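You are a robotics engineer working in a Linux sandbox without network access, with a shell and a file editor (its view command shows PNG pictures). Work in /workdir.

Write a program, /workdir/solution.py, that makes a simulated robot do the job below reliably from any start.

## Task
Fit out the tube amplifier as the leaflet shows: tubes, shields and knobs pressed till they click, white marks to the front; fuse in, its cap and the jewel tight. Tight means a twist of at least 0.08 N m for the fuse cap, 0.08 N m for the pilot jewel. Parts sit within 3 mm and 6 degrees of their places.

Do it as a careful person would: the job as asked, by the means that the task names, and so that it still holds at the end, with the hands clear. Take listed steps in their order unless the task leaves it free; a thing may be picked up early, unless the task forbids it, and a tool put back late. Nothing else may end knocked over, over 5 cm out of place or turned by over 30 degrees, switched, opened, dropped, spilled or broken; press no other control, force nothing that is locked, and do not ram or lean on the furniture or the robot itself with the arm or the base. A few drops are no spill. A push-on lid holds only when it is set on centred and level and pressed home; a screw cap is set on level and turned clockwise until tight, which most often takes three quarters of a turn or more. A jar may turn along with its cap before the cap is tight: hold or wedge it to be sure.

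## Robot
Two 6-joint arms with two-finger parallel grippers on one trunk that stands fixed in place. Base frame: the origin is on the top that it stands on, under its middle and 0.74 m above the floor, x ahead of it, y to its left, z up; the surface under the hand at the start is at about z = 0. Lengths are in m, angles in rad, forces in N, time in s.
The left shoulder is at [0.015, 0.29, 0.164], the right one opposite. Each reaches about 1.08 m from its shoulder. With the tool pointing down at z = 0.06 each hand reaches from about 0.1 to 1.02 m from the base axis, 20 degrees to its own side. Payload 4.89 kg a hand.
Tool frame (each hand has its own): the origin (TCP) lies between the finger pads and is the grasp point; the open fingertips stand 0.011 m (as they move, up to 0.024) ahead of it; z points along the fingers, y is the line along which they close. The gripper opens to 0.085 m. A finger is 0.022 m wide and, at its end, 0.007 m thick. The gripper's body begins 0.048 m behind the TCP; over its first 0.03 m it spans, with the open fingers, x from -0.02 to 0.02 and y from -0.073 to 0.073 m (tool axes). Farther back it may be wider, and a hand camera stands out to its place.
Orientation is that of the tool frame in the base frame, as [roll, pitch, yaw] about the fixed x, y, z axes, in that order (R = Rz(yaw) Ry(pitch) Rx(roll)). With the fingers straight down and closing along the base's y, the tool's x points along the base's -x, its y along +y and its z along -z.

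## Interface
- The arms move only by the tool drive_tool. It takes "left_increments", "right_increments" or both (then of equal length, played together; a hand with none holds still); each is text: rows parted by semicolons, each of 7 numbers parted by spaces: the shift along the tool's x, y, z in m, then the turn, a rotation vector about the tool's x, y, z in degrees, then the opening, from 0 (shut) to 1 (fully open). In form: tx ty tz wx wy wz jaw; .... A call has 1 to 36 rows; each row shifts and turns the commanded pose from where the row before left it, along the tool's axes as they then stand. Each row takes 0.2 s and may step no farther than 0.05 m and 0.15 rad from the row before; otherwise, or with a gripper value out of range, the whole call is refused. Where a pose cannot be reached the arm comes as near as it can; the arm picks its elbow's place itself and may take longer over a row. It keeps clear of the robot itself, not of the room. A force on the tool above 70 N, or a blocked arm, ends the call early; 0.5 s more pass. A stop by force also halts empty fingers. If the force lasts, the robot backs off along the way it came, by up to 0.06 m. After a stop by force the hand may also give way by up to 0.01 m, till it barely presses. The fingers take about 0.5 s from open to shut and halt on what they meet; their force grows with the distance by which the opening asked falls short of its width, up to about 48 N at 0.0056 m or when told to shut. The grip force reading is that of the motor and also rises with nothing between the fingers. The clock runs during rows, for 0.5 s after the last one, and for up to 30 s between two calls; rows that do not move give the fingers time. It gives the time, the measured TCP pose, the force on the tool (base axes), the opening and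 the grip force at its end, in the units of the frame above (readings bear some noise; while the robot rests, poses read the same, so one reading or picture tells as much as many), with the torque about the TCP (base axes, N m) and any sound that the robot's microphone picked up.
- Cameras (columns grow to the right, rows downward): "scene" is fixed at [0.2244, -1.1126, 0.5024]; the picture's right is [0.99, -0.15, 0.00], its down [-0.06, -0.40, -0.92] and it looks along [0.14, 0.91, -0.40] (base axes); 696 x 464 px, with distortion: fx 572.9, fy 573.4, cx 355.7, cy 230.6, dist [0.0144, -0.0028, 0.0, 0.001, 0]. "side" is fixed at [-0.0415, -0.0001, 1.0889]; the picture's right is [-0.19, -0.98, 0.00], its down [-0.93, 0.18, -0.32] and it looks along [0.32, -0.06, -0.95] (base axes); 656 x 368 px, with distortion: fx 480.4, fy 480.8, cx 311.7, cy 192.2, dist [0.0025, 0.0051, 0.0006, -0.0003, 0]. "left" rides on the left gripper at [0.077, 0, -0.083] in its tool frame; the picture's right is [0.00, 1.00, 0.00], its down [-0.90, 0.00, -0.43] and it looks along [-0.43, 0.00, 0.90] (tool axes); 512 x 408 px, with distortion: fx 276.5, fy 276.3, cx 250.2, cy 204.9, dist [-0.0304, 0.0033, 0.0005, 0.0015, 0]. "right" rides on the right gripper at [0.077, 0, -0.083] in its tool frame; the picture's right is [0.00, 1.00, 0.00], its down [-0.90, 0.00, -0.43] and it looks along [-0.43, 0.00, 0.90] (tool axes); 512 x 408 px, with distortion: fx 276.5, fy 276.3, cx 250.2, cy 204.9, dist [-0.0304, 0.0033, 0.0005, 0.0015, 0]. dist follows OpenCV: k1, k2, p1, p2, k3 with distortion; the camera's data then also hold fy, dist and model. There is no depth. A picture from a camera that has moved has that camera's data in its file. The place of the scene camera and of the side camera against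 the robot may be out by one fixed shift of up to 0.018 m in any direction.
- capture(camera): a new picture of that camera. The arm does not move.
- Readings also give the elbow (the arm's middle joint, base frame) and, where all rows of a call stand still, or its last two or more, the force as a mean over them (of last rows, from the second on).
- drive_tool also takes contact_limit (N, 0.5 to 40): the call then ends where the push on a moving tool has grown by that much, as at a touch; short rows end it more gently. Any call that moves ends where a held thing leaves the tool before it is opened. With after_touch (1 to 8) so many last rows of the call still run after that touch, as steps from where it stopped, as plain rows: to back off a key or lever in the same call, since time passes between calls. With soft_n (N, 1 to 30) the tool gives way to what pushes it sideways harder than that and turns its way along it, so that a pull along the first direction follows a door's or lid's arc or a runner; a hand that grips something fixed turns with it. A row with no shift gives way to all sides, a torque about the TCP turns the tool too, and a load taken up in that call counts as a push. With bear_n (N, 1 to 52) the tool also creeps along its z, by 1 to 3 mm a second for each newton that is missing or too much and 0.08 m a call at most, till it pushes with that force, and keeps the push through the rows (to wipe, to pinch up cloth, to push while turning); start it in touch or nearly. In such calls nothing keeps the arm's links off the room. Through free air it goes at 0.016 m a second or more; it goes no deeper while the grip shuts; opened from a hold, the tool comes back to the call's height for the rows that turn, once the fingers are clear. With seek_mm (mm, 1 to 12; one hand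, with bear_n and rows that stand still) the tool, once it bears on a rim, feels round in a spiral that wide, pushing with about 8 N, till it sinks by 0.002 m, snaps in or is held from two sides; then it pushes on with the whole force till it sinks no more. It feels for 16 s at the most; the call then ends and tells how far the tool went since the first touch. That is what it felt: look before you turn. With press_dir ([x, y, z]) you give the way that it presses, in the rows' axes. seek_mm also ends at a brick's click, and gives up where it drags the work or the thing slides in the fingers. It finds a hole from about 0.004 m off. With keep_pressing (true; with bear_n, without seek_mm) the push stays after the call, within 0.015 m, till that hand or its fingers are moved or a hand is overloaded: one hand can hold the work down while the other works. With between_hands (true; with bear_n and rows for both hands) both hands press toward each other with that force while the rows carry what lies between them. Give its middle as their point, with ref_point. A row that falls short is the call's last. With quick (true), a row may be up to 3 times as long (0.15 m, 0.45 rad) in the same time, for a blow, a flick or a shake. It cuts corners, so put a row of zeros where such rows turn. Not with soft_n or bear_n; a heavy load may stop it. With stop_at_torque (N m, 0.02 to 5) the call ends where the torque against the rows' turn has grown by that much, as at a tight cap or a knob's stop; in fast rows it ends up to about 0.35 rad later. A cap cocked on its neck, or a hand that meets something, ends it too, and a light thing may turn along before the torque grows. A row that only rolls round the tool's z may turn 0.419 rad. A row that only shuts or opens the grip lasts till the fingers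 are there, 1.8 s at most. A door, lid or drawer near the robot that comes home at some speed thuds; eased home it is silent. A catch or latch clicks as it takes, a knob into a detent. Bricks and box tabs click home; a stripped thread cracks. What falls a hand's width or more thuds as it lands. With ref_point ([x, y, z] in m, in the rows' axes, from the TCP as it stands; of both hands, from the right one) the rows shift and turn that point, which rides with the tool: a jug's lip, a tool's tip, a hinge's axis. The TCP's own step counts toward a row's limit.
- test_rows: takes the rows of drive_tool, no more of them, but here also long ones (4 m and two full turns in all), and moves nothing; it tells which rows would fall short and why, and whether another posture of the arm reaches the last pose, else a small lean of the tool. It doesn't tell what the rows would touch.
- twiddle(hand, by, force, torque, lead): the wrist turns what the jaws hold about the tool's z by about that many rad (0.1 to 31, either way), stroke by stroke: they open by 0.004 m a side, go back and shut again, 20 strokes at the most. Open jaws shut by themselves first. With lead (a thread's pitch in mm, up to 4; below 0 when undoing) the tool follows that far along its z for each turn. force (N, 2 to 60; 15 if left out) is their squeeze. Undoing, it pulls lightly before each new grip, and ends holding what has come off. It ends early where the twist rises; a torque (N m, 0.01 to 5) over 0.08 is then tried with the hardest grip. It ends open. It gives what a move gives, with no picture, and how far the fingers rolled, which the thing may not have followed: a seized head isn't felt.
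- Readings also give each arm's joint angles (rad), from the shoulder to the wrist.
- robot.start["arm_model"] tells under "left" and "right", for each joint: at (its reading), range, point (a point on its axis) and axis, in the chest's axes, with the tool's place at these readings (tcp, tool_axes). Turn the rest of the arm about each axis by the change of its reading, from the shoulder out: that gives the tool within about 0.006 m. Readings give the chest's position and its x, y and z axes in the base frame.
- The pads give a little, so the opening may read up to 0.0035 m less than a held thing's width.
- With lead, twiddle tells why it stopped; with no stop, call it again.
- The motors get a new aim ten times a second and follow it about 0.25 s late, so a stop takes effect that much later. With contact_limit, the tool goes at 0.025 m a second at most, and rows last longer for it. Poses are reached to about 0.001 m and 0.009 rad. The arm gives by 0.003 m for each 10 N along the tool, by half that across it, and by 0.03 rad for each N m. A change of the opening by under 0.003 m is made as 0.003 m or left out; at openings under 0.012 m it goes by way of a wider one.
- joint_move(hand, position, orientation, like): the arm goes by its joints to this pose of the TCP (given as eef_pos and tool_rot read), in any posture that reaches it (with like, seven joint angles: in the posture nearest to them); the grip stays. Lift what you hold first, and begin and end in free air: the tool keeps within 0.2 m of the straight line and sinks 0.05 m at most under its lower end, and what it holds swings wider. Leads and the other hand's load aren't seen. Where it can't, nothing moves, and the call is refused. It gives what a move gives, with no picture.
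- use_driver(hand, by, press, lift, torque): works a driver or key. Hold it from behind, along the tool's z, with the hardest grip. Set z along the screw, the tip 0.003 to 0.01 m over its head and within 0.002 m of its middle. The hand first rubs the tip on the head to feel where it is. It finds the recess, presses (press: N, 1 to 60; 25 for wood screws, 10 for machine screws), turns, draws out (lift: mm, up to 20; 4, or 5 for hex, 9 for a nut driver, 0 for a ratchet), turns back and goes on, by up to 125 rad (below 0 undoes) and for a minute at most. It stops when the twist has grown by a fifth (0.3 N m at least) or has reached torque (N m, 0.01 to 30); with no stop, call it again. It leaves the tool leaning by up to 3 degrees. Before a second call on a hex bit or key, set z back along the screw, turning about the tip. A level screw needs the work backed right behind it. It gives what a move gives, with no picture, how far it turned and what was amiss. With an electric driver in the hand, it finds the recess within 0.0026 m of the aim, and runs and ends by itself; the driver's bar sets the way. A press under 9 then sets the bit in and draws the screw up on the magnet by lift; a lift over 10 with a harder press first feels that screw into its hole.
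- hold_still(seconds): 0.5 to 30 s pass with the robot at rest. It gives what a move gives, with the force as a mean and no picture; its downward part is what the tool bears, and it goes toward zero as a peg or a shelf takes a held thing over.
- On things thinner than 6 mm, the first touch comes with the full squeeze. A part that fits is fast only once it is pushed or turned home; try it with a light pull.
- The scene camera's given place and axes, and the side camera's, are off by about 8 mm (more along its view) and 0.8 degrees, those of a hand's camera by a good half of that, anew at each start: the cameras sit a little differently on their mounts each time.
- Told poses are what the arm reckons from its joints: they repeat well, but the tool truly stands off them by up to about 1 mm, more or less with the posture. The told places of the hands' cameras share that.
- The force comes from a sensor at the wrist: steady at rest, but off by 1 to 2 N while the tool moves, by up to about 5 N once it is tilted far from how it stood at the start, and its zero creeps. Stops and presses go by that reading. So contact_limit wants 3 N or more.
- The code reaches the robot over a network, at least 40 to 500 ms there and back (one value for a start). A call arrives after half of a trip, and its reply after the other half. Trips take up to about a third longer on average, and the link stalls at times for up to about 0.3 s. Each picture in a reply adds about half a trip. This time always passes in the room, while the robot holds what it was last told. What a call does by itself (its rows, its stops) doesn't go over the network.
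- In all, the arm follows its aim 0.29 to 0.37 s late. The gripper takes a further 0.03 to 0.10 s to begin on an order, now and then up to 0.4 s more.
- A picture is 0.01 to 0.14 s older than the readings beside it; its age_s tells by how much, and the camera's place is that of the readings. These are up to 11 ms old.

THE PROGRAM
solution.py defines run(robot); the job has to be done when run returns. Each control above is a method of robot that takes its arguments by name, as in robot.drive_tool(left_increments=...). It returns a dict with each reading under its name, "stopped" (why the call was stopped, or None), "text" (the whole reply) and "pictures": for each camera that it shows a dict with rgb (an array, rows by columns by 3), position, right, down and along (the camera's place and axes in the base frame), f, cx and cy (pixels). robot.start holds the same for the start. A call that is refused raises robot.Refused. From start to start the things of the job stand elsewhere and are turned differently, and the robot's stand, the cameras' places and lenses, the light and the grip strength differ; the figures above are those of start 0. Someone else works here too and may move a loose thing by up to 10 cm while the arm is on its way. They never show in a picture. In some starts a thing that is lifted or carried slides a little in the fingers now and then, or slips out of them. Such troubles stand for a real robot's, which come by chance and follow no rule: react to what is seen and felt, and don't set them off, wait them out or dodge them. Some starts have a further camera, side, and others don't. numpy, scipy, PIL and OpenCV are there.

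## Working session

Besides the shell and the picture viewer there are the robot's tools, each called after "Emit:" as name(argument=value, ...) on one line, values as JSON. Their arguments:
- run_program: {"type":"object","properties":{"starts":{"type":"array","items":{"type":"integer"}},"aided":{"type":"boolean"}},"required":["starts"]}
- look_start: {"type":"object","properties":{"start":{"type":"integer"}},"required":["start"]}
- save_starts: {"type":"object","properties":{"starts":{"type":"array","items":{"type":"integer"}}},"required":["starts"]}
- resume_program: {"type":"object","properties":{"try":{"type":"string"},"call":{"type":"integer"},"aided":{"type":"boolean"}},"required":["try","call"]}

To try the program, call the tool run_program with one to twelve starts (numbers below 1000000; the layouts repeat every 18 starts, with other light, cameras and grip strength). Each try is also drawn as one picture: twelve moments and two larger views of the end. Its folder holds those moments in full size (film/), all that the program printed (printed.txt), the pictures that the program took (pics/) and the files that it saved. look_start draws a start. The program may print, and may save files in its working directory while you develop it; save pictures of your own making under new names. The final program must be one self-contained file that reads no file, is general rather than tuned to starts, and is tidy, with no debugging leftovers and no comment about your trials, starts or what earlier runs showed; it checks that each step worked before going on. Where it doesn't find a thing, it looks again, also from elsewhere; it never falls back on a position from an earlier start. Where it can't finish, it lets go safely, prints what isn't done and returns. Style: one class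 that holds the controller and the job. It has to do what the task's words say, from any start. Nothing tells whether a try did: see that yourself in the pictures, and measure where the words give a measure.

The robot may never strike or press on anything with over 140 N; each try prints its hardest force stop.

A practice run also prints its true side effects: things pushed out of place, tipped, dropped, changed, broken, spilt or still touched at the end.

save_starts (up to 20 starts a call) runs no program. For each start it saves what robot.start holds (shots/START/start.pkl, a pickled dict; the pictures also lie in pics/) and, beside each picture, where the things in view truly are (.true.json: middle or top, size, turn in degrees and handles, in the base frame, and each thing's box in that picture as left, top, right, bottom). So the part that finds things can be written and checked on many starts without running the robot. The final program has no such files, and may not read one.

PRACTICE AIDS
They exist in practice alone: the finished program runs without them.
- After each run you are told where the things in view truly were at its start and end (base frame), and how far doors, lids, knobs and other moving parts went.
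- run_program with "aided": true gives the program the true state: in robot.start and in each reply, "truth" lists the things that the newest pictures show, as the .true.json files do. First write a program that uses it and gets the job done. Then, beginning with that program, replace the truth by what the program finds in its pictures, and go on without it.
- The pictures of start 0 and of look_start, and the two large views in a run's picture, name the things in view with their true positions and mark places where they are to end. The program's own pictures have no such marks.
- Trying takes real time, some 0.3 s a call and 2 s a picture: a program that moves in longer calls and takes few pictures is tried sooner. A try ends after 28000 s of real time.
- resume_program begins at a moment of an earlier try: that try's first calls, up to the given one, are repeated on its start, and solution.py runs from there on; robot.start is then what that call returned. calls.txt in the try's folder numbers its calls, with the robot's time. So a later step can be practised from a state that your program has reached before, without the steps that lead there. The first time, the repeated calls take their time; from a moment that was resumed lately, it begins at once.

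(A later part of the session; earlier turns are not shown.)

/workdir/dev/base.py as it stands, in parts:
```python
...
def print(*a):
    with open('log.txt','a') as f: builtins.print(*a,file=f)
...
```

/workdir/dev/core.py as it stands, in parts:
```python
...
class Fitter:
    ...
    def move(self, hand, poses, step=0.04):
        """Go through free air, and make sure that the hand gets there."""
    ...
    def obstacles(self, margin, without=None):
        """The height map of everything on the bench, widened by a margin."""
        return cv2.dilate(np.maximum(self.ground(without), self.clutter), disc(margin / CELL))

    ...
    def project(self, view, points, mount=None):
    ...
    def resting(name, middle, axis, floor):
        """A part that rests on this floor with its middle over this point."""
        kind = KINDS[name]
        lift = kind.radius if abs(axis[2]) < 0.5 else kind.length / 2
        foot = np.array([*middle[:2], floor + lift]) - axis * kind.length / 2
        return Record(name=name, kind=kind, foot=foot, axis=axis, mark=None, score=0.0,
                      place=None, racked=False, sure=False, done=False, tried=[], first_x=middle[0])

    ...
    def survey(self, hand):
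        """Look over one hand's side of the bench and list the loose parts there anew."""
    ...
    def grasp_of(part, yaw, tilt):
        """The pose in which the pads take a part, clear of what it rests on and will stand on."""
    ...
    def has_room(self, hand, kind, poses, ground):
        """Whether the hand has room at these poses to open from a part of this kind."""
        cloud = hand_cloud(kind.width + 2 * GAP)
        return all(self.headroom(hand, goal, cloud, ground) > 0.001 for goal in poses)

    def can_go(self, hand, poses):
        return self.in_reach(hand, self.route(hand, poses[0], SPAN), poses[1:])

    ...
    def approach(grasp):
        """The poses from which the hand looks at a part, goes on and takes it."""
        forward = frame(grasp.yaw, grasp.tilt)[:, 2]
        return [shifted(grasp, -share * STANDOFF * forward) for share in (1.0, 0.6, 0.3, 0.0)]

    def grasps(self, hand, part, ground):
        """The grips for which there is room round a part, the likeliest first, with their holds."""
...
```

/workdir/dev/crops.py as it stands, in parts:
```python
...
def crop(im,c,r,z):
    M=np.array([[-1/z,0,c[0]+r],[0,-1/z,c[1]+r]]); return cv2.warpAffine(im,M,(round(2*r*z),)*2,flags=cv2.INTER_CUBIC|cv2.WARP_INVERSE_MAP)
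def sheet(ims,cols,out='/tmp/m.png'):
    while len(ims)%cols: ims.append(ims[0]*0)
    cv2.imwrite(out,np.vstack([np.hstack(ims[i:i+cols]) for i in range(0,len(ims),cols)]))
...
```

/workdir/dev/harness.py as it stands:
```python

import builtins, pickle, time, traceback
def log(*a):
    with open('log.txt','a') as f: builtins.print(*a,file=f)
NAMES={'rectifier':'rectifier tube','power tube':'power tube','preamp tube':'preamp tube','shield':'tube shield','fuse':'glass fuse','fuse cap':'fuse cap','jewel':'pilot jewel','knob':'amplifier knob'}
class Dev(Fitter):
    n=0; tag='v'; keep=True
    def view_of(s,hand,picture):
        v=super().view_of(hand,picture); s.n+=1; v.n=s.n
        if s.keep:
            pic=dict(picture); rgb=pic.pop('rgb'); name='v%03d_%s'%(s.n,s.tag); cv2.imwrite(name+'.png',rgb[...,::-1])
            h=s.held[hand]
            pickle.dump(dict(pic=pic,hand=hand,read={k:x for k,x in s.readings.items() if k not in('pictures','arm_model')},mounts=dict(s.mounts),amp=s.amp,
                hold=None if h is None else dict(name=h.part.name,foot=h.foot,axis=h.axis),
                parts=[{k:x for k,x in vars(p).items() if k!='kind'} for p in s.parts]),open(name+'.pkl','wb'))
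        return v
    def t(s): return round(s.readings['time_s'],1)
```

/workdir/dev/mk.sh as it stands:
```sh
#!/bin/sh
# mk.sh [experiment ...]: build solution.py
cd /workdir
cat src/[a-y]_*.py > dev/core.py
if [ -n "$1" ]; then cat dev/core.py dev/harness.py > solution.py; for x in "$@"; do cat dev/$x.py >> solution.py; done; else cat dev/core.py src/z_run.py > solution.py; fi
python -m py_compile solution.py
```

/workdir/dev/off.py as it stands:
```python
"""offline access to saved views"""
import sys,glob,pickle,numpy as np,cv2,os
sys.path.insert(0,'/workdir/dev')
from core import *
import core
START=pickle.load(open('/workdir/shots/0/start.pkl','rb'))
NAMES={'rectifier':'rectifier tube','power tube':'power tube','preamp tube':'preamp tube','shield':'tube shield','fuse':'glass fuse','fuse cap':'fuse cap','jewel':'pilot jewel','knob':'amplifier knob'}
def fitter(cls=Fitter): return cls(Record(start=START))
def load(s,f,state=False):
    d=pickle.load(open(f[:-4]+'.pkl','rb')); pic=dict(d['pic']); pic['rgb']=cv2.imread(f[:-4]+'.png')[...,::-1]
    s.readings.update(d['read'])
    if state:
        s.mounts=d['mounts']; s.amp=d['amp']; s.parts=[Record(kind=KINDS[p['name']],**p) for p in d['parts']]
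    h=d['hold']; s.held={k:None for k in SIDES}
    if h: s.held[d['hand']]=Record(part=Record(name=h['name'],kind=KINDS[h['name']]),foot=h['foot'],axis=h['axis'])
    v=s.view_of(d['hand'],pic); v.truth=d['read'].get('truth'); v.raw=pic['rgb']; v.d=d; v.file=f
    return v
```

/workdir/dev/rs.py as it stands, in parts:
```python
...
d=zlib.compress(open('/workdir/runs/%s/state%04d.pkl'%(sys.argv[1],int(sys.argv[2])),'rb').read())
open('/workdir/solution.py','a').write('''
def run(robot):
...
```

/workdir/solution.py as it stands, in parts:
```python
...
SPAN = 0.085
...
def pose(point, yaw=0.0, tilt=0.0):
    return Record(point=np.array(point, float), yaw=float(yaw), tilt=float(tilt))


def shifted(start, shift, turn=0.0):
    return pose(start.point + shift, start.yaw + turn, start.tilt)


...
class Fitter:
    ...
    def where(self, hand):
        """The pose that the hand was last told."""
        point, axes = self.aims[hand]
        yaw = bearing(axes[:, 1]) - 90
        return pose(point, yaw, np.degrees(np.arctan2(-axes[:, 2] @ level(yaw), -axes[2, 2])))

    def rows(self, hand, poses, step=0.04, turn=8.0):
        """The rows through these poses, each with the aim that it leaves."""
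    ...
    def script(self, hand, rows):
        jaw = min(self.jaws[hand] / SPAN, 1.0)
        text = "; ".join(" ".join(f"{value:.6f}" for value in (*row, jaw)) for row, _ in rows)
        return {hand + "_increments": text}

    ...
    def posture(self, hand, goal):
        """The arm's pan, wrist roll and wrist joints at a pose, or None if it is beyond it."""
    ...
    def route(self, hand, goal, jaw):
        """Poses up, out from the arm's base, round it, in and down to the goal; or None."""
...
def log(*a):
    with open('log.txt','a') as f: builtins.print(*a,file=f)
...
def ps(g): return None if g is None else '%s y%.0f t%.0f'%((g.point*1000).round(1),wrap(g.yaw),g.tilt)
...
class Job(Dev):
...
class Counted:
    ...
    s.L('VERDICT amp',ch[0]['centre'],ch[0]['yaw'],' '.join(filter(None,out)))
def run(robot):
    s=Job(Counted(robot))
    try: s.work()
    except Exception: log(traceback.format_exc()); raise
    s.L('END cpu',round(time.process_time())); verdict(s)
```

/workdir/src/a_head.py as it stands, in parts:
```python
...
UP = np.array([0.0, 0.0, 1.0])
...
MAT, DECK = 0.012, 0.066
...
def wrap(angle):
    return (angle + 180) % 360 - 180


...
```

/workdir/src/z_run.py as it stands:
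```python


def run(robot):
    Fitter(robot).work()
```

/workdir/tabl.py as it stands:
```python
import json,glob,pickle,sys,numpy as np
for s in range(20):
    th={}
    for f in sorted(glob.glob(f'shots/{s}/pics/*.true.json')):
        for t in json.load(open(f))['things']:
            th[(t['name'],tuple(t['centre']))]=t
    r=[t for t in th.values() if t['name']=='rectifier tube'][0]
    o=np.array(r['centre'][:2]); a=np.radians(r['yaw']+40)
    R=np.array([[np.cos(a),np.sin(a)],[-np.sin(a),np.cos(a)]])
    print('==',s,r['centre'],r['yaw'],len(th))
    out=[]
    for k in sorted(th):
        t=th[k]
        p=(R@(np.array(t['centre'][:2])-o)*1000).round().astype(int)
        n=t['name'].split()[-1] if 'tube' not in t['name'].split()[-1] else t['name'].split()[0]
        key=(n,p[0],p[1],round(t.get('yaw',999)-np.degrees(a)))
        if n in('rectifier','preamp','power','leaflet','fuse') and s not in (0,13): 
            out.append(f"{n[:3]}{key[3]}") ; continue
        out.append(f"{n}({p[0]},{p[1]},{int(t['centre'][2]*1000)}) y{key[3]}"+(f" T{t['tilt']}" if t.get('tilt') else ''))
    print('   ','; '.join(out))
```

```bash
cd /workdir; ls runs/028_start64 | head -20; ls runs/028_start64 | wc -l; tail -40 runs/028_start64/log.txt | cut -c1-170; cat dev/crops.py dev/vw.py dev/cr2.py dev/sv.py
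```

```text
calls.txt
film
film.png
log.txt
pics
printed.txt
solution.py
state0026.pkl
state0049.pkl
state0111.pkl
state0156.pkl
state0201.pkl
state0229.pkl
state0259.pkl
state0311.pkl
state0340.pkl
state0371.pkl
state0402.pkl
state0448.pkl
state0572.pkl
249
1423.7 #833    mark v91 exam -20.6/0.54 | truth d[ 0.6 -0.8 -0.5] mark -22 T0
1423.7 #833  examined knob foot[ 325.8 -243.2   12. ] ax[0. 0. 1.] mark -20.6 sc 0.79 | truth d[-0.2 -1.2 -0.5] mark -22 T0
1423.7 #835  plan knob (-0.06, -0.031) [ 325.8 -243.2   41.3] y159 t0 home cpu 0.2 calls 2
1430.8 #838    seen knob foot[ 326.6 -242.4   12. ] ax[0. 0. 1.] mark -20.6 sc 0.88 | truth d[ 0.6 -0.4 -0.5] mark -22 T0
1430.8 #838    mark v92 pick -21.6/0.40 | truth d[ 0.6 -0.4 -0.5] mark -22 T0
1443.2 #845  picked True open 0.0209 foot [ 0.8 -0.  30.6]
1443.2 #846  insert [252.6  15.9 100.1] y1 t-0
1454.7 #851    feel True [ 0.3  0.8 12.6] F [-0.6  0.2 -0.2]
1457.4 #852     {'bear_n': 8, 'seek_mm': 4} [251.9  16.8 100.8] y1.4 F [-0.5  0.7  0.9] Tz 0.03  or is held from two sides; the commanded pose is now the measured one 
1464.9 #858    mark v94 align -179.9/0.41 | truth d[ 0.1 -1.3 -1. ] mark -180 T0
1471.8 #863    feel True [-0.1  0.7  3.5] F [0.1 0.4 0.9]
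1473.9 #864     {'bear_n': 15} [250.9  16.7 113. ] y0.5 F [-2.6 -3.1 15.9] Tz 0.02  
1475.9 #865     {'bear_n': 25} [250.9  16.7 112.8] y0.5 F [-3.9 -2.9 25.5] Tz 0.03  
1478.1 #866     {'bear_n': 33} [251.   16.6 112.7] y0.5 F [-5.3 -4.5 33.1] Tz 0.02  
1480.2 #867     {'bear_n': 41} [250.6  16.6 111.8] y0.5 F [-6.9 -9.2 41.7] Tz 0.02  CLICK
1485.8 #872    mark v95 align -179.5/0.42 | truth d[ 0.2 -1.   0. ] mark -180 T0
1485.8 #872 DONE knob
1485.8 #872 FIT knob foot[ 208.8 -168.5   12. ] ax[0. 0. 1.] mark None sc 0.75 (-0.06, 0.093)
1489.1 #875    mark v96 exam 3.3/0.53 | truth d[-0.6 -0.3 -0.5] mark 5 T0
1489.1 #875  examined knob foot[ 208.8 -168.5   12. ] ax[0. 0. 1.] mark 3.3 sc 0.75 | truth d[-2.2 -1.5 -0.5] mark 5 T0
1489.1 #877  plan knob (-0.06, 0.093) [ 208.8 -168.5   41.3] y-132 t0 home cpu 0.2 calls 2
1496.2 #880    seen knob foot[ 210.8 -167.3   12. ] ax[0. 0. 1.] mark 3.3 sc 0.88 | truth d[-0.2 -0.3 -0.5] mark 5 T0
1496.2 #880    mark v97 pick 4.0/0.49 | truth d[-0.2 -0.3 -0.5] mark 5 T0
1509.8 #888  picked True open 0.0205 foot [-1.  -0.  29.4]
1509.8 #889  insert [249.6 139.4  98.9] y45 t0
1517.5 #892    amp moved [1.1 0.1] 0.14 extra views 0
1521.9 #894    feel True [-0.1  0.9 11.8] F [ 0.5  1.6 -0.9]
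1528.8 #895     {'bear_n': 8, 'seek_mm': 4} [251.1 139.9  99.8] y45.4 F [-0.1  1.   0.4] Tz 0.02  or is held from two sides; the commanded pose is now the measured one 
1536.5 #901    mark v99 align -178.1/0.44 | truth d[ 0.4 -1.  -1. ] mark -179 T0
1543.3 #906    feel True [ 0.  -0.2  3.5] F [-0.1  0.4  0.7]
1545.4 #907     {'bear_n': 15} [251.4 140.2 112.9] y0.5 F [-1.6 -0.8 15.9] Tz 0.04  
1547.4 #908     {'bear_n': 25} [251.4 140.3 112.8] y0.5 F [-3.1 -3.1 25.2] Tz 0.03  
1549.5 #909     {'bear_n': 33} [251.3 140.1 112. ] y0.5 F [-4.4 -7.8 33. ] Tz 0.04  CLICK
1555.0 #914    mark v100 align -179.2/0.47 | truth d[ 0.4 -0.9  0. ] mark -179 T0
1555.0 #914 DONE knob
1580.3 #930 survey right amp [0.3122 0.0476 0.4908]
1608.0 #946 survey right amp [0.3122 0.0476 0.4908]
1635.6 #962 survey right amp [0.3122 0.0476 0.4908]
1663.0 #978 survey right amp [0.3122 0.0476 0.4908]
1678.3 #985 END cpu 47
from off import *
def near_truth(s,v,name):
    ts=[t for t in v.truth if t['name']==NAMES[name]]
    if not ts: return None
    return min(ts,key=lambda t:np.linalg.norm(s.project(v,np.array(t['centre']))-v.middle))
TAGS={k.replace(' ',''):k for k in NAMES}
def tagname(f):
    t=os.path.basename(f)[5:-4]; return TAGS[t.rstrip('L')]
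def crop(im,c,r,z):
    M=np.array([[-1/z,0,c[0]+r],[0,-1/z,c[1]+r]]); return cv2.warpAffine(im,M,(round(2*r*z),)*2,flags=cv2.INTER_CUBIC|cv2.WARP_INVERSE_MAP)
def sheet(ims,cols,out='/tmp/m.png'):
    while len(ims)%cols: ims.append(ims[0]*0)
    cv2.imwrite(out,np.vstack([np.hstack(ims[i:i+cols]) for i in range(0,len(ims),cols)]))
if __name__=='__main__':
    r=int(sys.argv[1]); z=float(sys.argv[2]); cols=int(sys.argv[3]); ims=[]; s=fitter()
    for f in filter(os.path.exists,sys.argv[4:]):
        v=load(s,f,True); t=near_truth(s,v,tagname(f)); c=v.middle if t is None else s.project(v,np.array(t['centre']))
        im=crop((255*(v.raw[...,::-1]/255)**0.7).astype(np.uint8),c,r,z); d=s.eye(v)[0]-(t['centre'] if t else 0)
        cv2.putText(im,'%s %s y%d T%d'%(f.split('start')[1][:2],os.path.basename(f)[1:4],wrap(t['yaw']-bearing(d)),t['tilt']) if t else '-',(2,11),0,0.4,(0,255,255)); ims.append(im)
    sheet(ims,cols)
"""vw.py cols scale run:n ... : saved views, upright"""
from crops import *
ims=[]
for a in sys.argv[3:]:
    run,n=a.split(':'); f=glob.glob('/workdir/runs/%s/v%03d_*.png'%(run.replace('/','_start'),int(n)))[0]
    im=cv2.resize(cv2.imread(f)[::-1,::-1],None,fx=float(sys.argv[2]),fy=float(sys.argv[2])); cv2.putText(im,a+os.path.basename(f)[4:-4],(3,12),0,.45,(255,255,0)); ims.append(im)
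sheet(ims,int(sys.argv[1]))
"""cr2.py r zoom cols run:n ... : crops round the picture's middle"""
from crops import *
r=int(sys.argv[1]); z=float(sys.argv[2]); cols=int(sys.argv[3]); ims=[]; s=fitter()
for a in sys.argv[4:]:
    run,n=a.split(':'); f=glob.glob('/workdir/runs/%s/v%03d_*.png'%(run,int(n)))[0]
    v=load(s,f,True); im=crop((255*(v.raw[...,::-1]/255)**0.7).astype(np.uint8),v.middle,r,z); cv2.putText(im,a+os.path.basename(f)[4:-4],(2,11),0,0.4,(0,255,255)); ims.append(im)
sheet(ims,cols)
"""sv.py run cols scale n n n: views with shade maps beside them"""
from crops import *
run=sys.argv[1]; cols=int(sys.argv[2]); sc=float(sys.argv[3]); s=fitter(); ims=[]; shade=os.environ.get('SH')
for f in sorted(glob.glob('/workdir/runs/%s/v*survey.png'%run))[:8]: s.shades(load(s,f,True))
for n in sys.argv[4:]:
    f=glob.glob('/workdir/runs/%s/v%03d_*.png'%(run,int(n)))[0]; v=load(s,f,True); im=v.raw[...,::-1].copy()
    for p in s.parts:
        px=s.project(v,s.body(p))
        if np.abs(px).max()<900: cv2.polylines(im,[cv2.convexHull(px.astype(np.int32))],True,(0,255,255),1)
    L=[im]
    if shade: s.shades(v); L.append(np.uint8(127+127*np.clip(np.dstack([v.shades[DARK],v.shades[BENCH],v.shades[RED]]),-1,1)))
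    for im in L:
        im=cv2.resize(im[::-1,::-1],None,fx=sc,fy=sc); cv2.putText(im,os.path.basename(f)[:-4],(3,12),0,.45,(255,255,0)); ims.append(im)
sheet(ims,cols)
```

View /workdir/start0/pics/000_side.png

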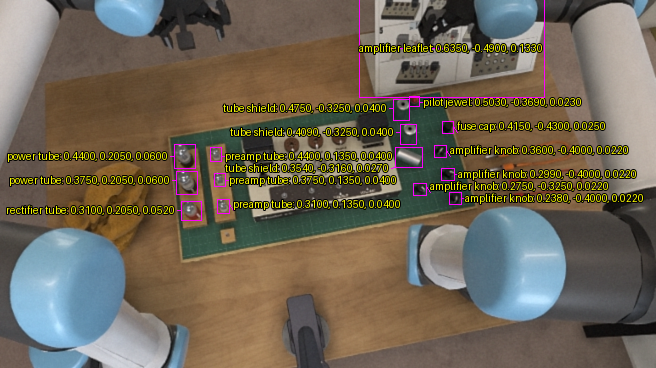

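```bash
cd /workdir/dev; grep -n -B8 -A16 "thud" ../runs/028_start64/log.txt | cut -c1-200 | head -60; ls ../runs/028_start64/*.png | tail -22 | xargs -n1 basename | tr '\n' ' '; cat > /tmp/a.py <<'E'
from crops import *
s=fitter(); ims=[]
for f in sorted(glob.glob('../runs/028_start64/v1[01]*survey.png')):
    v=load(s,f,True)
    ts=[t for t in v.truth if 'knob' in t['name'] and t['centre'][2]<.05]
    if ts:
        t=ts[0]; c=s.project(v,np.array(t['centre'])); 
        if len(ims)==0: print(t)
        im=crop((255*(v.raw[...,::-1]/255)**0.7).astype(np.uint8),c,30,3); cv2.putText(im,os.path.basename(f)[:4],(2,11),0,0.4,(0,255,255)); ims.append(im)
sheet(ims[:8],4)
E
rm -f /tmp/m.png; PYTHONPATH=. python /tmp/a.py
```

```text
221-1290.9 #750    feel True [ 0.4 -1.   6.2] F [ 0.5  0.5 -1.2]
222-1301.3 #756    mark v78 exam 63.1/0.48 | truth d[ 0.  -0.4 -0.5] mark 65 T0
223-1301.3 #756  examined knob foot[ 414. -194.   12.] ax[ 0. -0.  1.] mark 63.1 sc 0.00 | truth d[ 0.   2.  -0.5] mark 65 T0
224-1301.3 #758  plan knob (-0.06, 0.093) [ 414.  -194.    41.3] y-132 t0 home cpu 0.2 calls 2
225-1308.7 #761    seen knob foot[ 414.  -196.4   12. ] ax[ 0. -0.  1.] mark 63.1 sc 0.86 | truth d[ 0.  -0.4 -0.5] mark 65 T0
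226-1308.7 #761    mark v79 pick 64.5/0.51 | truth d[ 0.  -0.4 -0.5] mark 65 T0
227-1321.2 #768  picked True open 0.0201 foot [-0.3  0.  29.3]
228-1321.2 #769  insert [248.  140.6  98.8] y-16 t0
229:1321.2 #771    !! heard: thud
230-1324.4 #771     {} [ 399.8 -102.2  208.6] y-100.2 F [ 0.1 -0.5 -0.5] Tz 0.02 e held thing left the tool; the commanded pose is now the measured one 
231-1324.4 #771 TROUBLE RuntimeError('a move was stopped: stopped in row 10 (right hand): the held thing left the tool; the commanded pose is now the measured one') ['           ~~~~~~~~~~~^^^^^^^^^^^
232-1357.8 #791 survey right amp [0.309  0.0481 0.4705]
233-       knob foot[ 325.8 -243.2   12. ] ax[0. 0. 1.] mark None sc 0.79
234-       knob foot[ 248.1 -253.4   12. ] ax[0. 0. 1.] mark None sc 0.77
235-       knob foot[ 208.8 -168.5   12. ] ax[0. 0. 1.] mark None sc 0.75
236-1357.8 #791 FIT knob foot[ 248.1 -253.4   12. ] ax[0. 0. 1.] mark None sc 0.77 (-0.06, 0.031)
237-1365.8 #794    mark v86 exam -109.7/0.51 | truth d[ 0.3 -0.8 -0.5] mark -110 T0
238-1365.8 #794  examined knob foot[ 248.1 -253.4   12. ] ax[0. 0. 1.] mark -109.7 sc 0.77 | truth d[-0.9 -2.4 -0.5] mark -110 T0
239-1365.8 #796  plan knob (-0.06, 0.031) [ 248.1 -253.4   41.3] y70 t0 home cpu 0.2 calls 2
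240-1371.6 #799    seen knob foot[ 249.3 -252.2   12. ] ax[0. 0. 1.] mark -109.7 sc 0.87 | truth d[ 0.3 -1.2 -0.5] mark -110 T0
241-1371.6 #799    mark v87 pick -109.5/0.47 | truth d[ 0.3 -1.2 -0.5] mark -110 T0
242-1383.9 #806  picked True open 0.0209 foot [-0.4 -0.  30.1]
243-1383.9 #807  insert [248.4  78.6  99.6] y0 t0
244-1389.6 #810    amp moved [ 2.1 -0.7] 0.13 extra views 0
245-1393.8 #812    feel True [ 0.6  0.2 13.4] F [0.1 0.5 0.6]
v099_align.png v100_align.png v101_survey.png v102_survey.png v103_survey.png v104_survey.png v105_survey.png v106_survey.png v107_survey.png v108_survey.png v109_survey.png v110_survey.png v111_survey.png v112_survey.png v113_survey.png v114_survey.png v115_survey.png v116_survey.png v117_survey.png v118_survey.png v119_survey.png v120_survey.png Traceback (most recent call last):
  File "/tmp/a.py", line 1, in <module>
    from crops import *
  File "/workdir/dev/crops.py", line 1, in <module>
    from off import *
  File "/workdir/dev/off.py", line 2, in <module>
    import sys,glob,pickle,numpy as np,cv2,os
ModuleNotFoundError: No module named 'cv2'
```

```bash
cd /workdir/dev; echo $PYTHONPATH; cp /tmp/a.py a.py; rm -f /tmp/m.png; python a.py
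```

```text
{'name': 'amplifier knob', 'centre': [0.408, -0.261, 0.023], 'size': [0.028, 0.028, 0.019], 'yaw': -162.0, 'tilt': 101, 'foot_top_z': [0.004, 0.043]}
```

View /tmp/m.png

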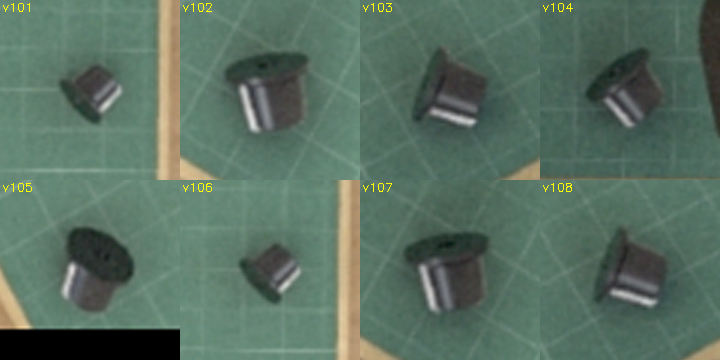

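```bash
cd /workdir/dev; grep -n "FIT knob\|TROUBLE\|plan knob\|survey\|set down\|^       knob" ../runs/028_start67/log.txt | cut -c1-190 | tail -42; cat ../runs/028_start67/printed.txt | tail; ls ../runs/028_start67/*.pkl | grep state | xargs -n1 basename | tr '\n' ' '; python ../tabl.py 2>/dev/null | cut -c1-220 | head -60
```

```text
1:  32.4 #26 survey left amp [ 0.3102 -0.1017  0.3395]
90: 350.6 #269 survey right amp [ 0.31   -0.1     0.6208]
96:       knob foot[ 187. -402.   12.] ax[0. 0. 1.] mark None sc 0.73
97:       knob foot[ 242.4 -339.7   12. ] ax[0. 0. 1.] mark None sc 0.72
98:       knob foot[ 309.2 -400.7   12. ] ax[0. 0. 1.] mark None sc 0.71
99:       knob foot[ 248.2 -401.5   12. ] ax[0. 0. 1.] mark None sc 0.70
130: 462.5 #349  set down [ 414.9 -530.6   38.5] y-119 t70
160: 620.4 #442  set down [ 411.9 -537.7   25.2] y-120 t60
181: 852.2 #554  set down [ 414.6 -522.4   28.3] y31 t-30
194:1072.2 #681 FIT knob foot[ 187. -402.   12.] ax[0. 0. 1.] mark None sc 0.73 (-0.06, 0.093)
197:1079.0 #713 TROUBLE RuntimeError('there is no way to take the knob') ['                 ~~~~~~~~~^^^^^^^^^^^^^^^^^^^', "    c=time.process_time(); n=s.robot.n; g,aim=super().plan(h,p,pla
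198:1084.4 #720 survey right amp [ 0.3085 -0.1008  0.6505]
Looking again, since there is no way to take the knob.
Looking again, since no knob was found.
Gave up, since a pose is out of reach. Not fitted: 4 x knob.
The right hand is not clear, since a pose is out of reach.
state0026.pkl state0068.pkl state0112.pkl state0158.pkl state0186.pkl state0216.pkl state0269.pkl state0297.pkl state0326.pkl state0392.pkl state0415.pkl state0537.pkl state0681.pkl 
```

```bash
cd /workdir/dev; sed -n 194,200p ../runs/028_start67/log.txt | cut -c1-250; sed -n '680,725p' ../runs/028_start67/calls.txt | cut -c1-150 | awk 'NR<8 || NR>30'; cat > a.py <<'E'
from crops import *
s=fitter(); vars(s).update(pickle.load(open('../runs/028_start67/state0681.pkl','rb')))
print(s.bases, s.amp)
k=min([p for p in s.parts if p.name=='knob'],key=lambda p:p.foot[0]); 
for m in (.008,.002):
    g=s.obstacles(m,k)
    print(m,[(round(wrap(a.yaw)),int(a.tilt)) for a,h in s.grasps('right',k,g)])
print([(round(wrap(a.yaw)),int(a.tilt)) for a,h in s.grasps('left',k,g)][:40])
im=np.uint8(np.clip(g/.27,0,1)**.5*255)[50:400,50:500][::-1,::-1]; cv2.imwrite('/tmp/m.png',cv2.resize(im,None,fx=1.5,fy=1.5))
import pprint; pprint.pprint(START['arm_model']['right'])
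E
rm -f /tmp/m.png; python a.py; ls ../runs/028_start67/*.png | tail -4
```

```text
1072.2 #681 FIT knob foot[ 187. -402.   12.] ax[0. 0. 1.] mark None sc 0.73 (-0.06, 0.093)
1079.0 #685    mark v71 exam 159.7/0.37 | truth d[ 0.2  0.2 -0.5] mark 160 T0
1079.0 #685  examined knob foot[ 187. -402.   12.] ax[0. 0. 1.] mark 159.7 sc 0.73 | truth d[-1.  -1.  -0.5] mark 160 T0
1079.0 #713 TROUBLE RuntimeError('there is no way to take the knob') ['                 ~~~~~~~~~^^^^^^^^^^^^^^^^^^^', "    c=time.process_time(); n=s.robot.n; g,aim=super().plan(h,p,place); s.L(' plan',p.name,place,ps(g),aim,'cpu %.1f calls %d'%(tim
1084.4 #720 survey right amp [ 0.3085 -0.1008  0.6505]
1093.2 #729 END cpu 32
680 1070.7 s drive_tool
681 1072.2 s drive_tool
682 1072.3 s test_rows
683 1073.8 s drive_tool
684 1079.0 s drive_tool
685 1079.1 s capture
686 1079.6 s test_rows
710 1081.7 s test_rows
711 1081.8 s test_rows
712 1081.9 s test_rows
713 1082.0 s test_rows
714 1083.1 s drive_tool
715 1084.4 s drive_tool
716 1084.5 s test_rows
717 1084.6 s test_rows
718 1084.7 s test_rows
719 1084.8 s test_rows
720 1084.8 s test_rows
721 1085.8 s drive_tool
722 1086.6 s drive_tool
723 1087.5 s drive_tool
724 1088.9 s drive_tool
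725 1089.0 s test_rows
{'left': array([0.06 , 0.42 , 0.164]), 'right': array([ 0.06 , -0.42 ,  0.164])} [ 0.30849333 -0.10078872  0.6505389 ]
0.008 [(1, 15), (-14, 15), (-29, 15), (151, -15), (166, -15), (-179, -15), (1, 30), (-14, 30), (16, 30), (-29, 30), (31, 30), (-44, 30), (46, 30), (-59, 30), (61, 30), (-74, 30), (-134, -30), (-149, -30), (-164, -30), (166, -30), (-179, -30), (1, 45), (-14, 45), (16, 45), (-29, 45), (31, 45), (-44, 45), (46, 45), (-59, 45), (61, 45), (-74, 45), (76, 45), (-89, 45), (-149, -45), (-164, -45)]
0.002 [(1, 15), (-14, 15), (-29, 15), (151, -15), (166, -15), (-179, -15), (1, 30), (-14, 30), (16, 30), (-29, 30), (31, 30), (-44, 30), (46, 30), (-59, 30), (61, 30), (-74, 30), (-119, -30), (-134, -30), (-149, -30), (-164, -30), (166, -30), (-179, -30), (1, 45), (-14, 45), (16, 45), (-29, 45), (31, 45), (-44, 45), (46, 45), (-59, 45), (61, 45), (-74, 45), (76, 45), (-89, 45), (-149, -45), (-164, -45)]
[(1, 0), (-14, 0), (16, 0), (-29, 0), (31, 0), (-44, 0), (46, 0), (-59, 0), (61, 0), (-74, 0), (76, 0), (-89, 0), (91, 0), (-104, 0), (-119, 0), (121, 0), (-134, 0), (136, 0), (-149, 0), (151, 0), (-164, 0), (166, 0), (-179, 0), (1, 15), (-14, 15), (16, 15), (31, 15), (46, 15), (61, 15), (76, 15), (91, 15), (121, 15), (-134, 15), (136, 15), (-149, 15), (151, 15), (-164, 15), (166, 15), (-179, 15), (1, -15)]
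{'at': [-0.22619, -0.21241, 0.0, 1.88391, 1.67395, 1.57324, -0.22689],
 'axis': [[0.0, 0.0, 1.0],
          [0.2242, 0.9745, 0.0],
          [0.0, 0.0, 0.0],
          [0.2242, 0.9745, 0.0],
          [-0.2242, -0.9745, 0.0],
          [-0.9745, 0.2242, -0.0024],
          [0.0018, -0.0029, -1.0]],
 'point': [[0.06, -0.42, 0.0],
           [0.0909, -0.2855, 0.0],
           [0.0909, -0.2855, 0.0],
           [-0.0257, -0.3931, 0.4155],
           [0.3543, -0.4805, 0.376],
           [0.3828, -0.3568, 0.376],
           [0.4804, -0.3795, 0.2763]],
 'range': [[-2.96706, 2.96706],
           [-1.65806, 1.95477],
           [0.0, 0.0],
           [0.03491, 2.86234],
           [-1.15192, 4.76475],
           [-2.96706, 2.96706],
           [-3.05433, 3.05433]],
 'slides': [False, False, False, False, False, False, False],
 'tcp': [0.4807, -0.3799, 0.1342],
 'tool_axes': [[-1.0, -0.0008, -0.0018],
               [-0.0008, 1.0, -0.0029],
               [0.0018, -0.0029, -1.0]]}
../runs/028_start67/v068_exam.png
../runs/028_start67/v069_pick.png
../runs/028_start67/v070_insert.png
../runs/028_start67/v071_exam.png
```

View /workdir/runs/028_start67/film.png

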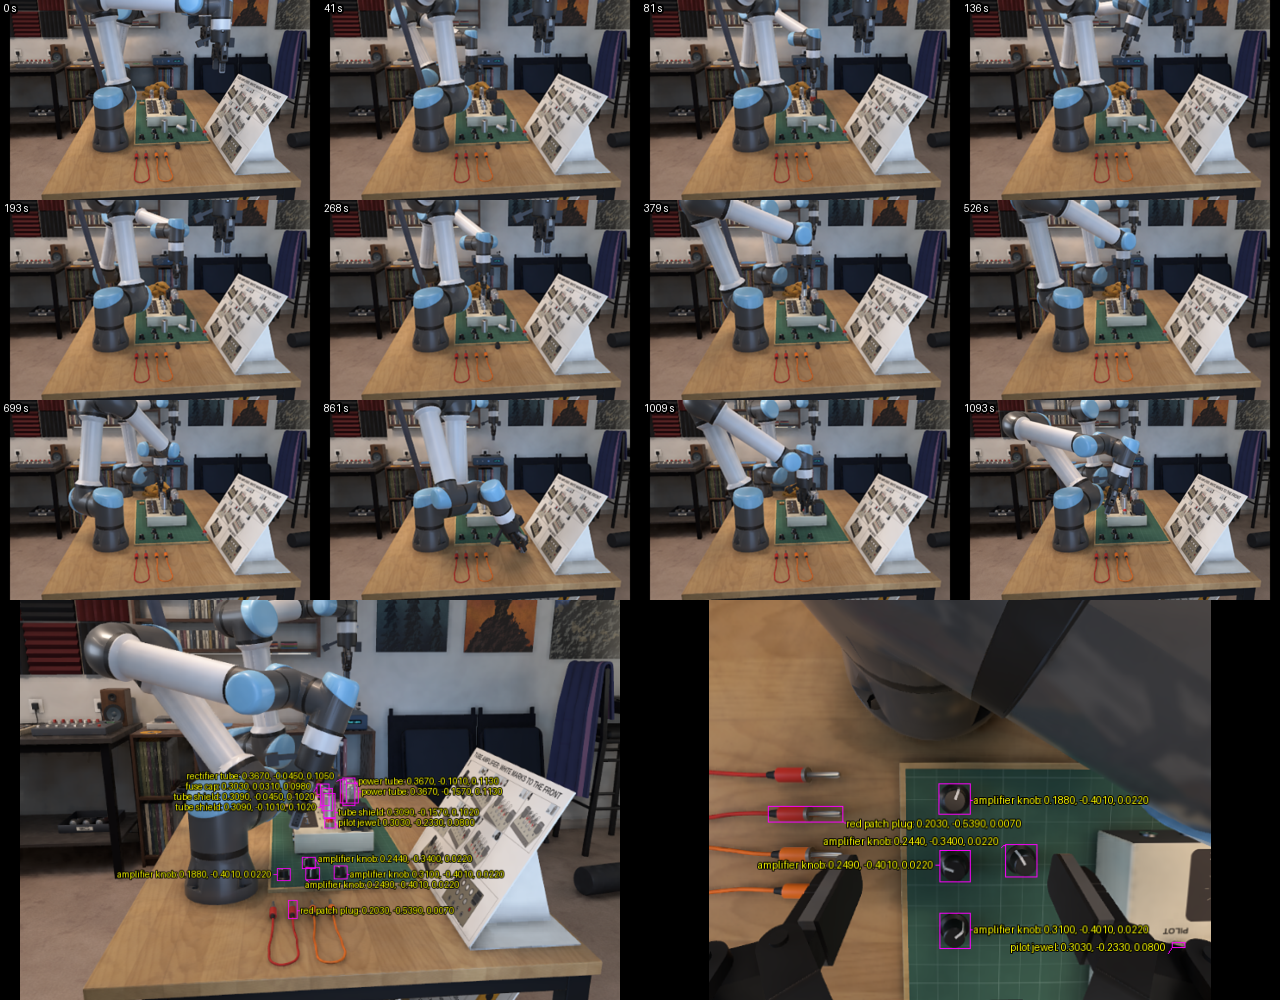

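```bash
cd /workdir/dev; cat > x5.py <<'E'

def run(robot):
    s=Job(Counted(robot)); h='right'
    s.amp=np.array([0.30849333,-0.10078872,0.6505389]); s.clutter[:]=0
    log(ps(s.where(h)), s.readings['right_joint angles'], s.posture(h,s.where(h)))
    def T(poses,**k):
        return robot.test_rows(**s.script(h,s.rows(h,poses,**k)))['text'][:420]
    w=s.where(h)
    for d in ([0,0,0],[0,0,.02],[.02,0,0],[.05,0,0],[0,0,-.02],[0,.03,0],[0,-.03,0]):
        log(d,T([shifted(w,np.array(d))]))
    g=pose([.4,-.3,.25],0,0); r=s.route(h,g,SPAN); log([ps(p) for p in r[:8]])
    picks = sorted(set(np.linspace(0, len(r) - 2, 20).round().astype(int))) + [-1]
    log(T([r[i] for i in picks],step=1.,turn=90.))
E
sed -i 's/^START=.*/START=pickle.load(open("\/workdir\/shots\/0\/start.pkl","rb"))/' off.py; python - <<'E'
import pickle
d=pickle.load(open('/workdir/shots/0/start.pkl','rb')); print(d.keys())
E
sh mk.sh x3 x5
python - <<'E'
import re
t=open('/workdir/solution.py').read()
t=t.replace("def run(robot):\n    s=Job(Counted(robot)); h='right'","def run(robot):\n    robot.start.update(robot.hold_still(seconds=.5)); robot.start.setdefault('arm_model',{'left':{'point':[[.06,.42,0]]},'right':{'point':[[.06,-.42,0]]}}); log(list(robot.start))\n    s=Job(Counted(robot)); h='right'")
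open('/workdir/solution.py','w').write(t)
E
```

```text
dict_keys(['stopped', 'text', 'time_s', 'left_eef_pos', 'left_tool_rot', 'left_contact_force', 'left_wrist_torque', 'left_opening', 'left_gripper_force', 'left_joint angles', 'left_elbow', 'right_eef_pos', 'right_tool_rot', 'right_contact_force', 'right_wrist_torque', 'right_opening', 'right_gripper_force', 'right_joint angles', 'right_elbow', 'chest position', 'chest axes', 'pictures', 'arm_model'])
```

Emit:
resume_program(try="028_start67", call=685, aided=true)

```text
start 67: the program ran to its end; ended at 1081 s after 9 calls; force stops 0; side effects: none; picture: runs/029_start67/film.png
truly, at the start (base frame, m): rectifier tube middle [0.26, 0.205, 0.052], turned -40.0 degrees; power tube middle [0.39, 0.205, 0.06], turned -150.0 degrees; power tube middle [0.325, 0.205, 0.06], turned -65.0 degrees; preamp tube middle [0.39, 0.135, 0.04], turned -90.0 degrees; tube shield middle [0.425, -0.325, 0.04], turned -90.0 degrees; preamp tube middle [0.325, 0.135, 0.04], turned -90.0 degrees; tube shield middle [0.37, -0.342, 0.027], turned -66.0 degrees; preamp tube middle [0.26, 0.135, 0.04], turned -90.0 degrees; tube shield middle [0.293, -0.325, 0.04], turned -90.0 degrees; fuse cap middle [0.332, -0.479, 0.01], turned 174.0 degrees; pilot jewel middle [0.465, -0.384, 0.023], turned 93.0 degrees; amplifier knob middle [0.244, -0.339, 0.022], turned -59.0 degrees; amplifier knob middle [0.31, -0.4, 0.022], turned -140.0 degrees; amplifier knob middle [0.249, -0.4, 0.022], turned -20.0 degrees; amplifier knob middle [0.188, -0.4, 0.022], turned -110.0 degrees; amplifier leaflet middle [0.585, -0.49, 0.133], turned -90.0 degrees
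truly, at the end (base frame, m): rectifier tube middle [0.367, -0.045, 0.105], turned -91.0 degrees; power tube middle [0.367, -0.157, 0.113], turned -89.0 degrees; power tube middle [0.367, -0.101, 0.113], turned -90.0 degrees; preamp tube middle [0.309, -0.157, 0.096], turned -120.0 degrees; tube shield middle [0.309, -0.045, 0.102], turned -45.0 degrees; preamp tube middle [0.309, -0.101, 0.096], turned -76.0 degrees; tube shield middle [0.309, -0.101, 0.102], turned -163.0 degrees; preamp tube middle [0.309, -0.045, 0.096], turned -91.0 degrees; tube shield middle [0.309, -0.157, 0.102], turned -90.0 degrees; fuse cap middle [0.303, 0.031, 0.098], turned -108.0 degrees; pilot jewel middle [0.303, -0.233, 0.08], turned 123.0 degrees; amplifier knob middle [0.244, -0.34, 0.022], turned -59.0 degrees; amplifier knob middle [0.31, -0.401, 0.022], turned -140.0 degrees; amplifier knob middle [0.249, -0.401, 0.022], turned -20.0 degrees; amplifier knob middle [0.188, -0.401, 0.022], turned -110.0 degrees; red patch plug middle [0.203, -0.539, 0.007], turned 8.0 degrees
```

```bash
cd /workdir/dev; cat ../runs/029_start67/log.txt
```

```text
['stopped', 'text', 'time_s', 'left_eef_pos', 'left_tool_rot', 'left_contact_force', 'left_wrist_torque', 'left_opening', 'left_gripper_force', 'left_joint angles', 'left_elbow', 'right_eef_pos', 'right_tool_rot', 'right_contact_force', 'right_wrist_torque', 'right_opening', 'right_gripper_force', 'right_joint angles', 'right_elbow', 'chest position', 'chest axes', 'taken', 'truth', 'pictures', 'arm_model', 'left_mean force', 'right_mean force']
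[ 212.4 -402.3  106.4] y0 t20 [-0.524, -0.702, 0.0, 2.597, 1.599, 1.747, -0.503] namespace(pan=np.float64(-30.371265179166755), roll=np.float64(29.208145779671703), joints=array([[ 0.2940174 , -0.4018253 ,  0.33422093],
       [ 0.21156385, -0.35350566,  0.36365943]]))
[0, 0, 0] every row is in reach
[0, 0, 0.02] right hand would fall short: row 1 (row 1: the arm would meet the robot's body; short by 0.014 m and 0.0 rad; no clear posture reaches the last pose from here; it does with the tool turned by [-0.244, 0.0, 0.087] rad about the base axes)
[0.02, 0, 0] every row is in reach
[0.05, 0, 0] every row is in reach
[0, 0, -0.02] every row is in reach
[0, 0.03, 0] every row is in reach
[0, -0.03, 0] right hand would fall short: row 1 (row 1: the arm would meet the robot's body; short by 0.028 m and 0.0 rad; no clear posture reaches the last pose from here; it does with the tool turned by [-0.244, 0.0, 0.087] rad about the base axes)
['[ 212.4 -402.3  159.1] y0 t20', '[ 237.5 -394.3  159.1] y0 t17', '[ 262.2 -385.   159.1] y0 t15', '[ 286.5 -374.2  160.2] y0 t12', '[ 310.4 -362.   178.2] y0 t10', '[ 333.7 -348.5  196.1] y0 t7', '[ 356.5 -333.7  214.1] y0 t5', '[ 378.6 -317.5  232. ] y0 t2']
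right hand would fall short: row 1 (row 1: the arm would meet the robot's body; short by 0.045 m and 0.0 rad; another posture of the arm reaches the last pose)
```

```bash
cd /workdir/dev; cat > x5.py <<'E'

def run(robot):
    s=Job(Counted(robot)); h='right'
    s.amp=np.array([0.30849333,-0.10078872,0.6505389]); s.clutter[:]=0
    def T(poses,**k):
        return robot.test_rows(**s.script(h,s.rows(h,poses,**k)))['text'][:120]
    w=s.where(h)
    for jaw in (0,.03,.085):
        s.jaws[h]=jaw; log(jaw,T([shifted(w,np.array([0,0,.053]))],step=1.))
    s.move(h,[shifted(w,np.array([.06,0,0])),pose([.4,-.4,.2],0,20)])
    k=s.resting('knob',[.187,-.402],UP,MAT); s.parts=[k]
    for jaw in (.03,):
      s.jaws[h]=jaw
      for tilt in (15,30,45,55,-15,-30,-45):
        ok=[]
        for yaw in range(-165,181,15):
            g=s.grasp_of(k,yaw,tilt)
            if s.has_room(h,k.kind,s.approach(g),s.obstacles(.002,k)): ok.append('%d%s'%(yaw,'+' if s.can_go(h,s.approach(g)+[shifted(g,.05*UP)]) else '-'))
        log(tilt,*ok)
    g=s.grasp_of(k,0,30); r=s.route(h,s.approach(g)[0],.03); log([ps(p) for p in r[-4:]], T(r[-3:]+[g],step=1.,turn=90.))
E
sh mk.sh x3 x5
```

```text
(no output)
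```

Emit:
resume_program(try="028_start67", call=685, aided=true)

```text
start 67: the program ran to its end; ended at 1086 s after 48 calls; force stops 0; side effects: none; picture: runs/030_start67/film.png
truly, at the start (base frame, m): rectifier tube middle [0.26, 0.205, 0.052], turned -40.0 degrees; power tube middle [0.39, 0.205, 0.06], turned -150.0 degrees; power tube middle [0.325, 0.205, 0.06], turned -65.0 degrees; preamp tube middle [0.39, 0.135, 0.04], turned -90.0 degrees; tube shield middle [0.425, -0.325, 0.04], turned -90.0 degrees; preamp tube middle [0.325, 0.135, 0.04], turned -90.0 degrees; tube shield middle [0.37, -0.342, 0.027], turned -66.0 degrees; preamp tube middle [0.26, 0.135, 0.04], turned -90.0 degrees; tube shield middle [0.293, -0.325, 0.04], turned -90.0 degrees; fuse cap middle [0.332, -0.479, 0.01], turned 174.0 degrees; pilot jewel middle [0.465, -0.384, 0.023], turned 93.0 degrees; amplifier knob middle [0.244, -0.339, 0.022], turned -59.0 degrees; amplifier knob middle [0.31, -0.4, 0.022], turned -140.0 degrees; amplifier knob middle [0.249, -0.4, 0.022], turned -20.0 degrees; amplifier knob middle [0.188, -0.4, 0.022], turned -110.0 degrees; amplifier leaflet middle [0.585, -0.49, 0.133], turned -90.0 degrees
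truly, at the end (base frame, m): rectifier tube middle [0.367, -0.045, 0.105], turned -91.0 degrees; power tube middle [0.367, -0.157, 0.113], turned -89.0 degrees; power tube middle [0.367, -0.101, 0.113], turned -90.0 degrees; tube shield middle [0.309, -0.045, 0.102], turned -45.0 degrees; tube shield middle [0.309, -0.101, 0.102], turned -163.0 degrees; tube shield middle [0.309, -0.157, 0.102], turned -90.0 degrees; fuse cap middle [0.303, 0.031, 0.098], turned -108.0 degrees; pilot jewel middle [0.303, -0.233, 0.08], turned 123.0 degrees; amplifier knob middle [0.244, -0.34, 0.022], turned -59.0 degrees; amplifier knob middle [0.31, -0.401, 0.022], turned -140.0 degrees; amplifier knob middle [0.249, -0.401, 0.022], turned -20.0 degrees; amplifier knob middle [0.188, -0.401, 0.022], turned -110.0 degrees; amplifier leaflet middle [0.585, -0.49, 0.133], turned -90.0 degrees; orange patch plug middle [0.278, -0.539, 0.007], turned 11.0 degrees; orange patch plug middle [0.242, -0.539, 0.007], turned 172.0 degrees; red patch plug middle [0.203, -0.539, 0.007], turned 8.0 degrees
```

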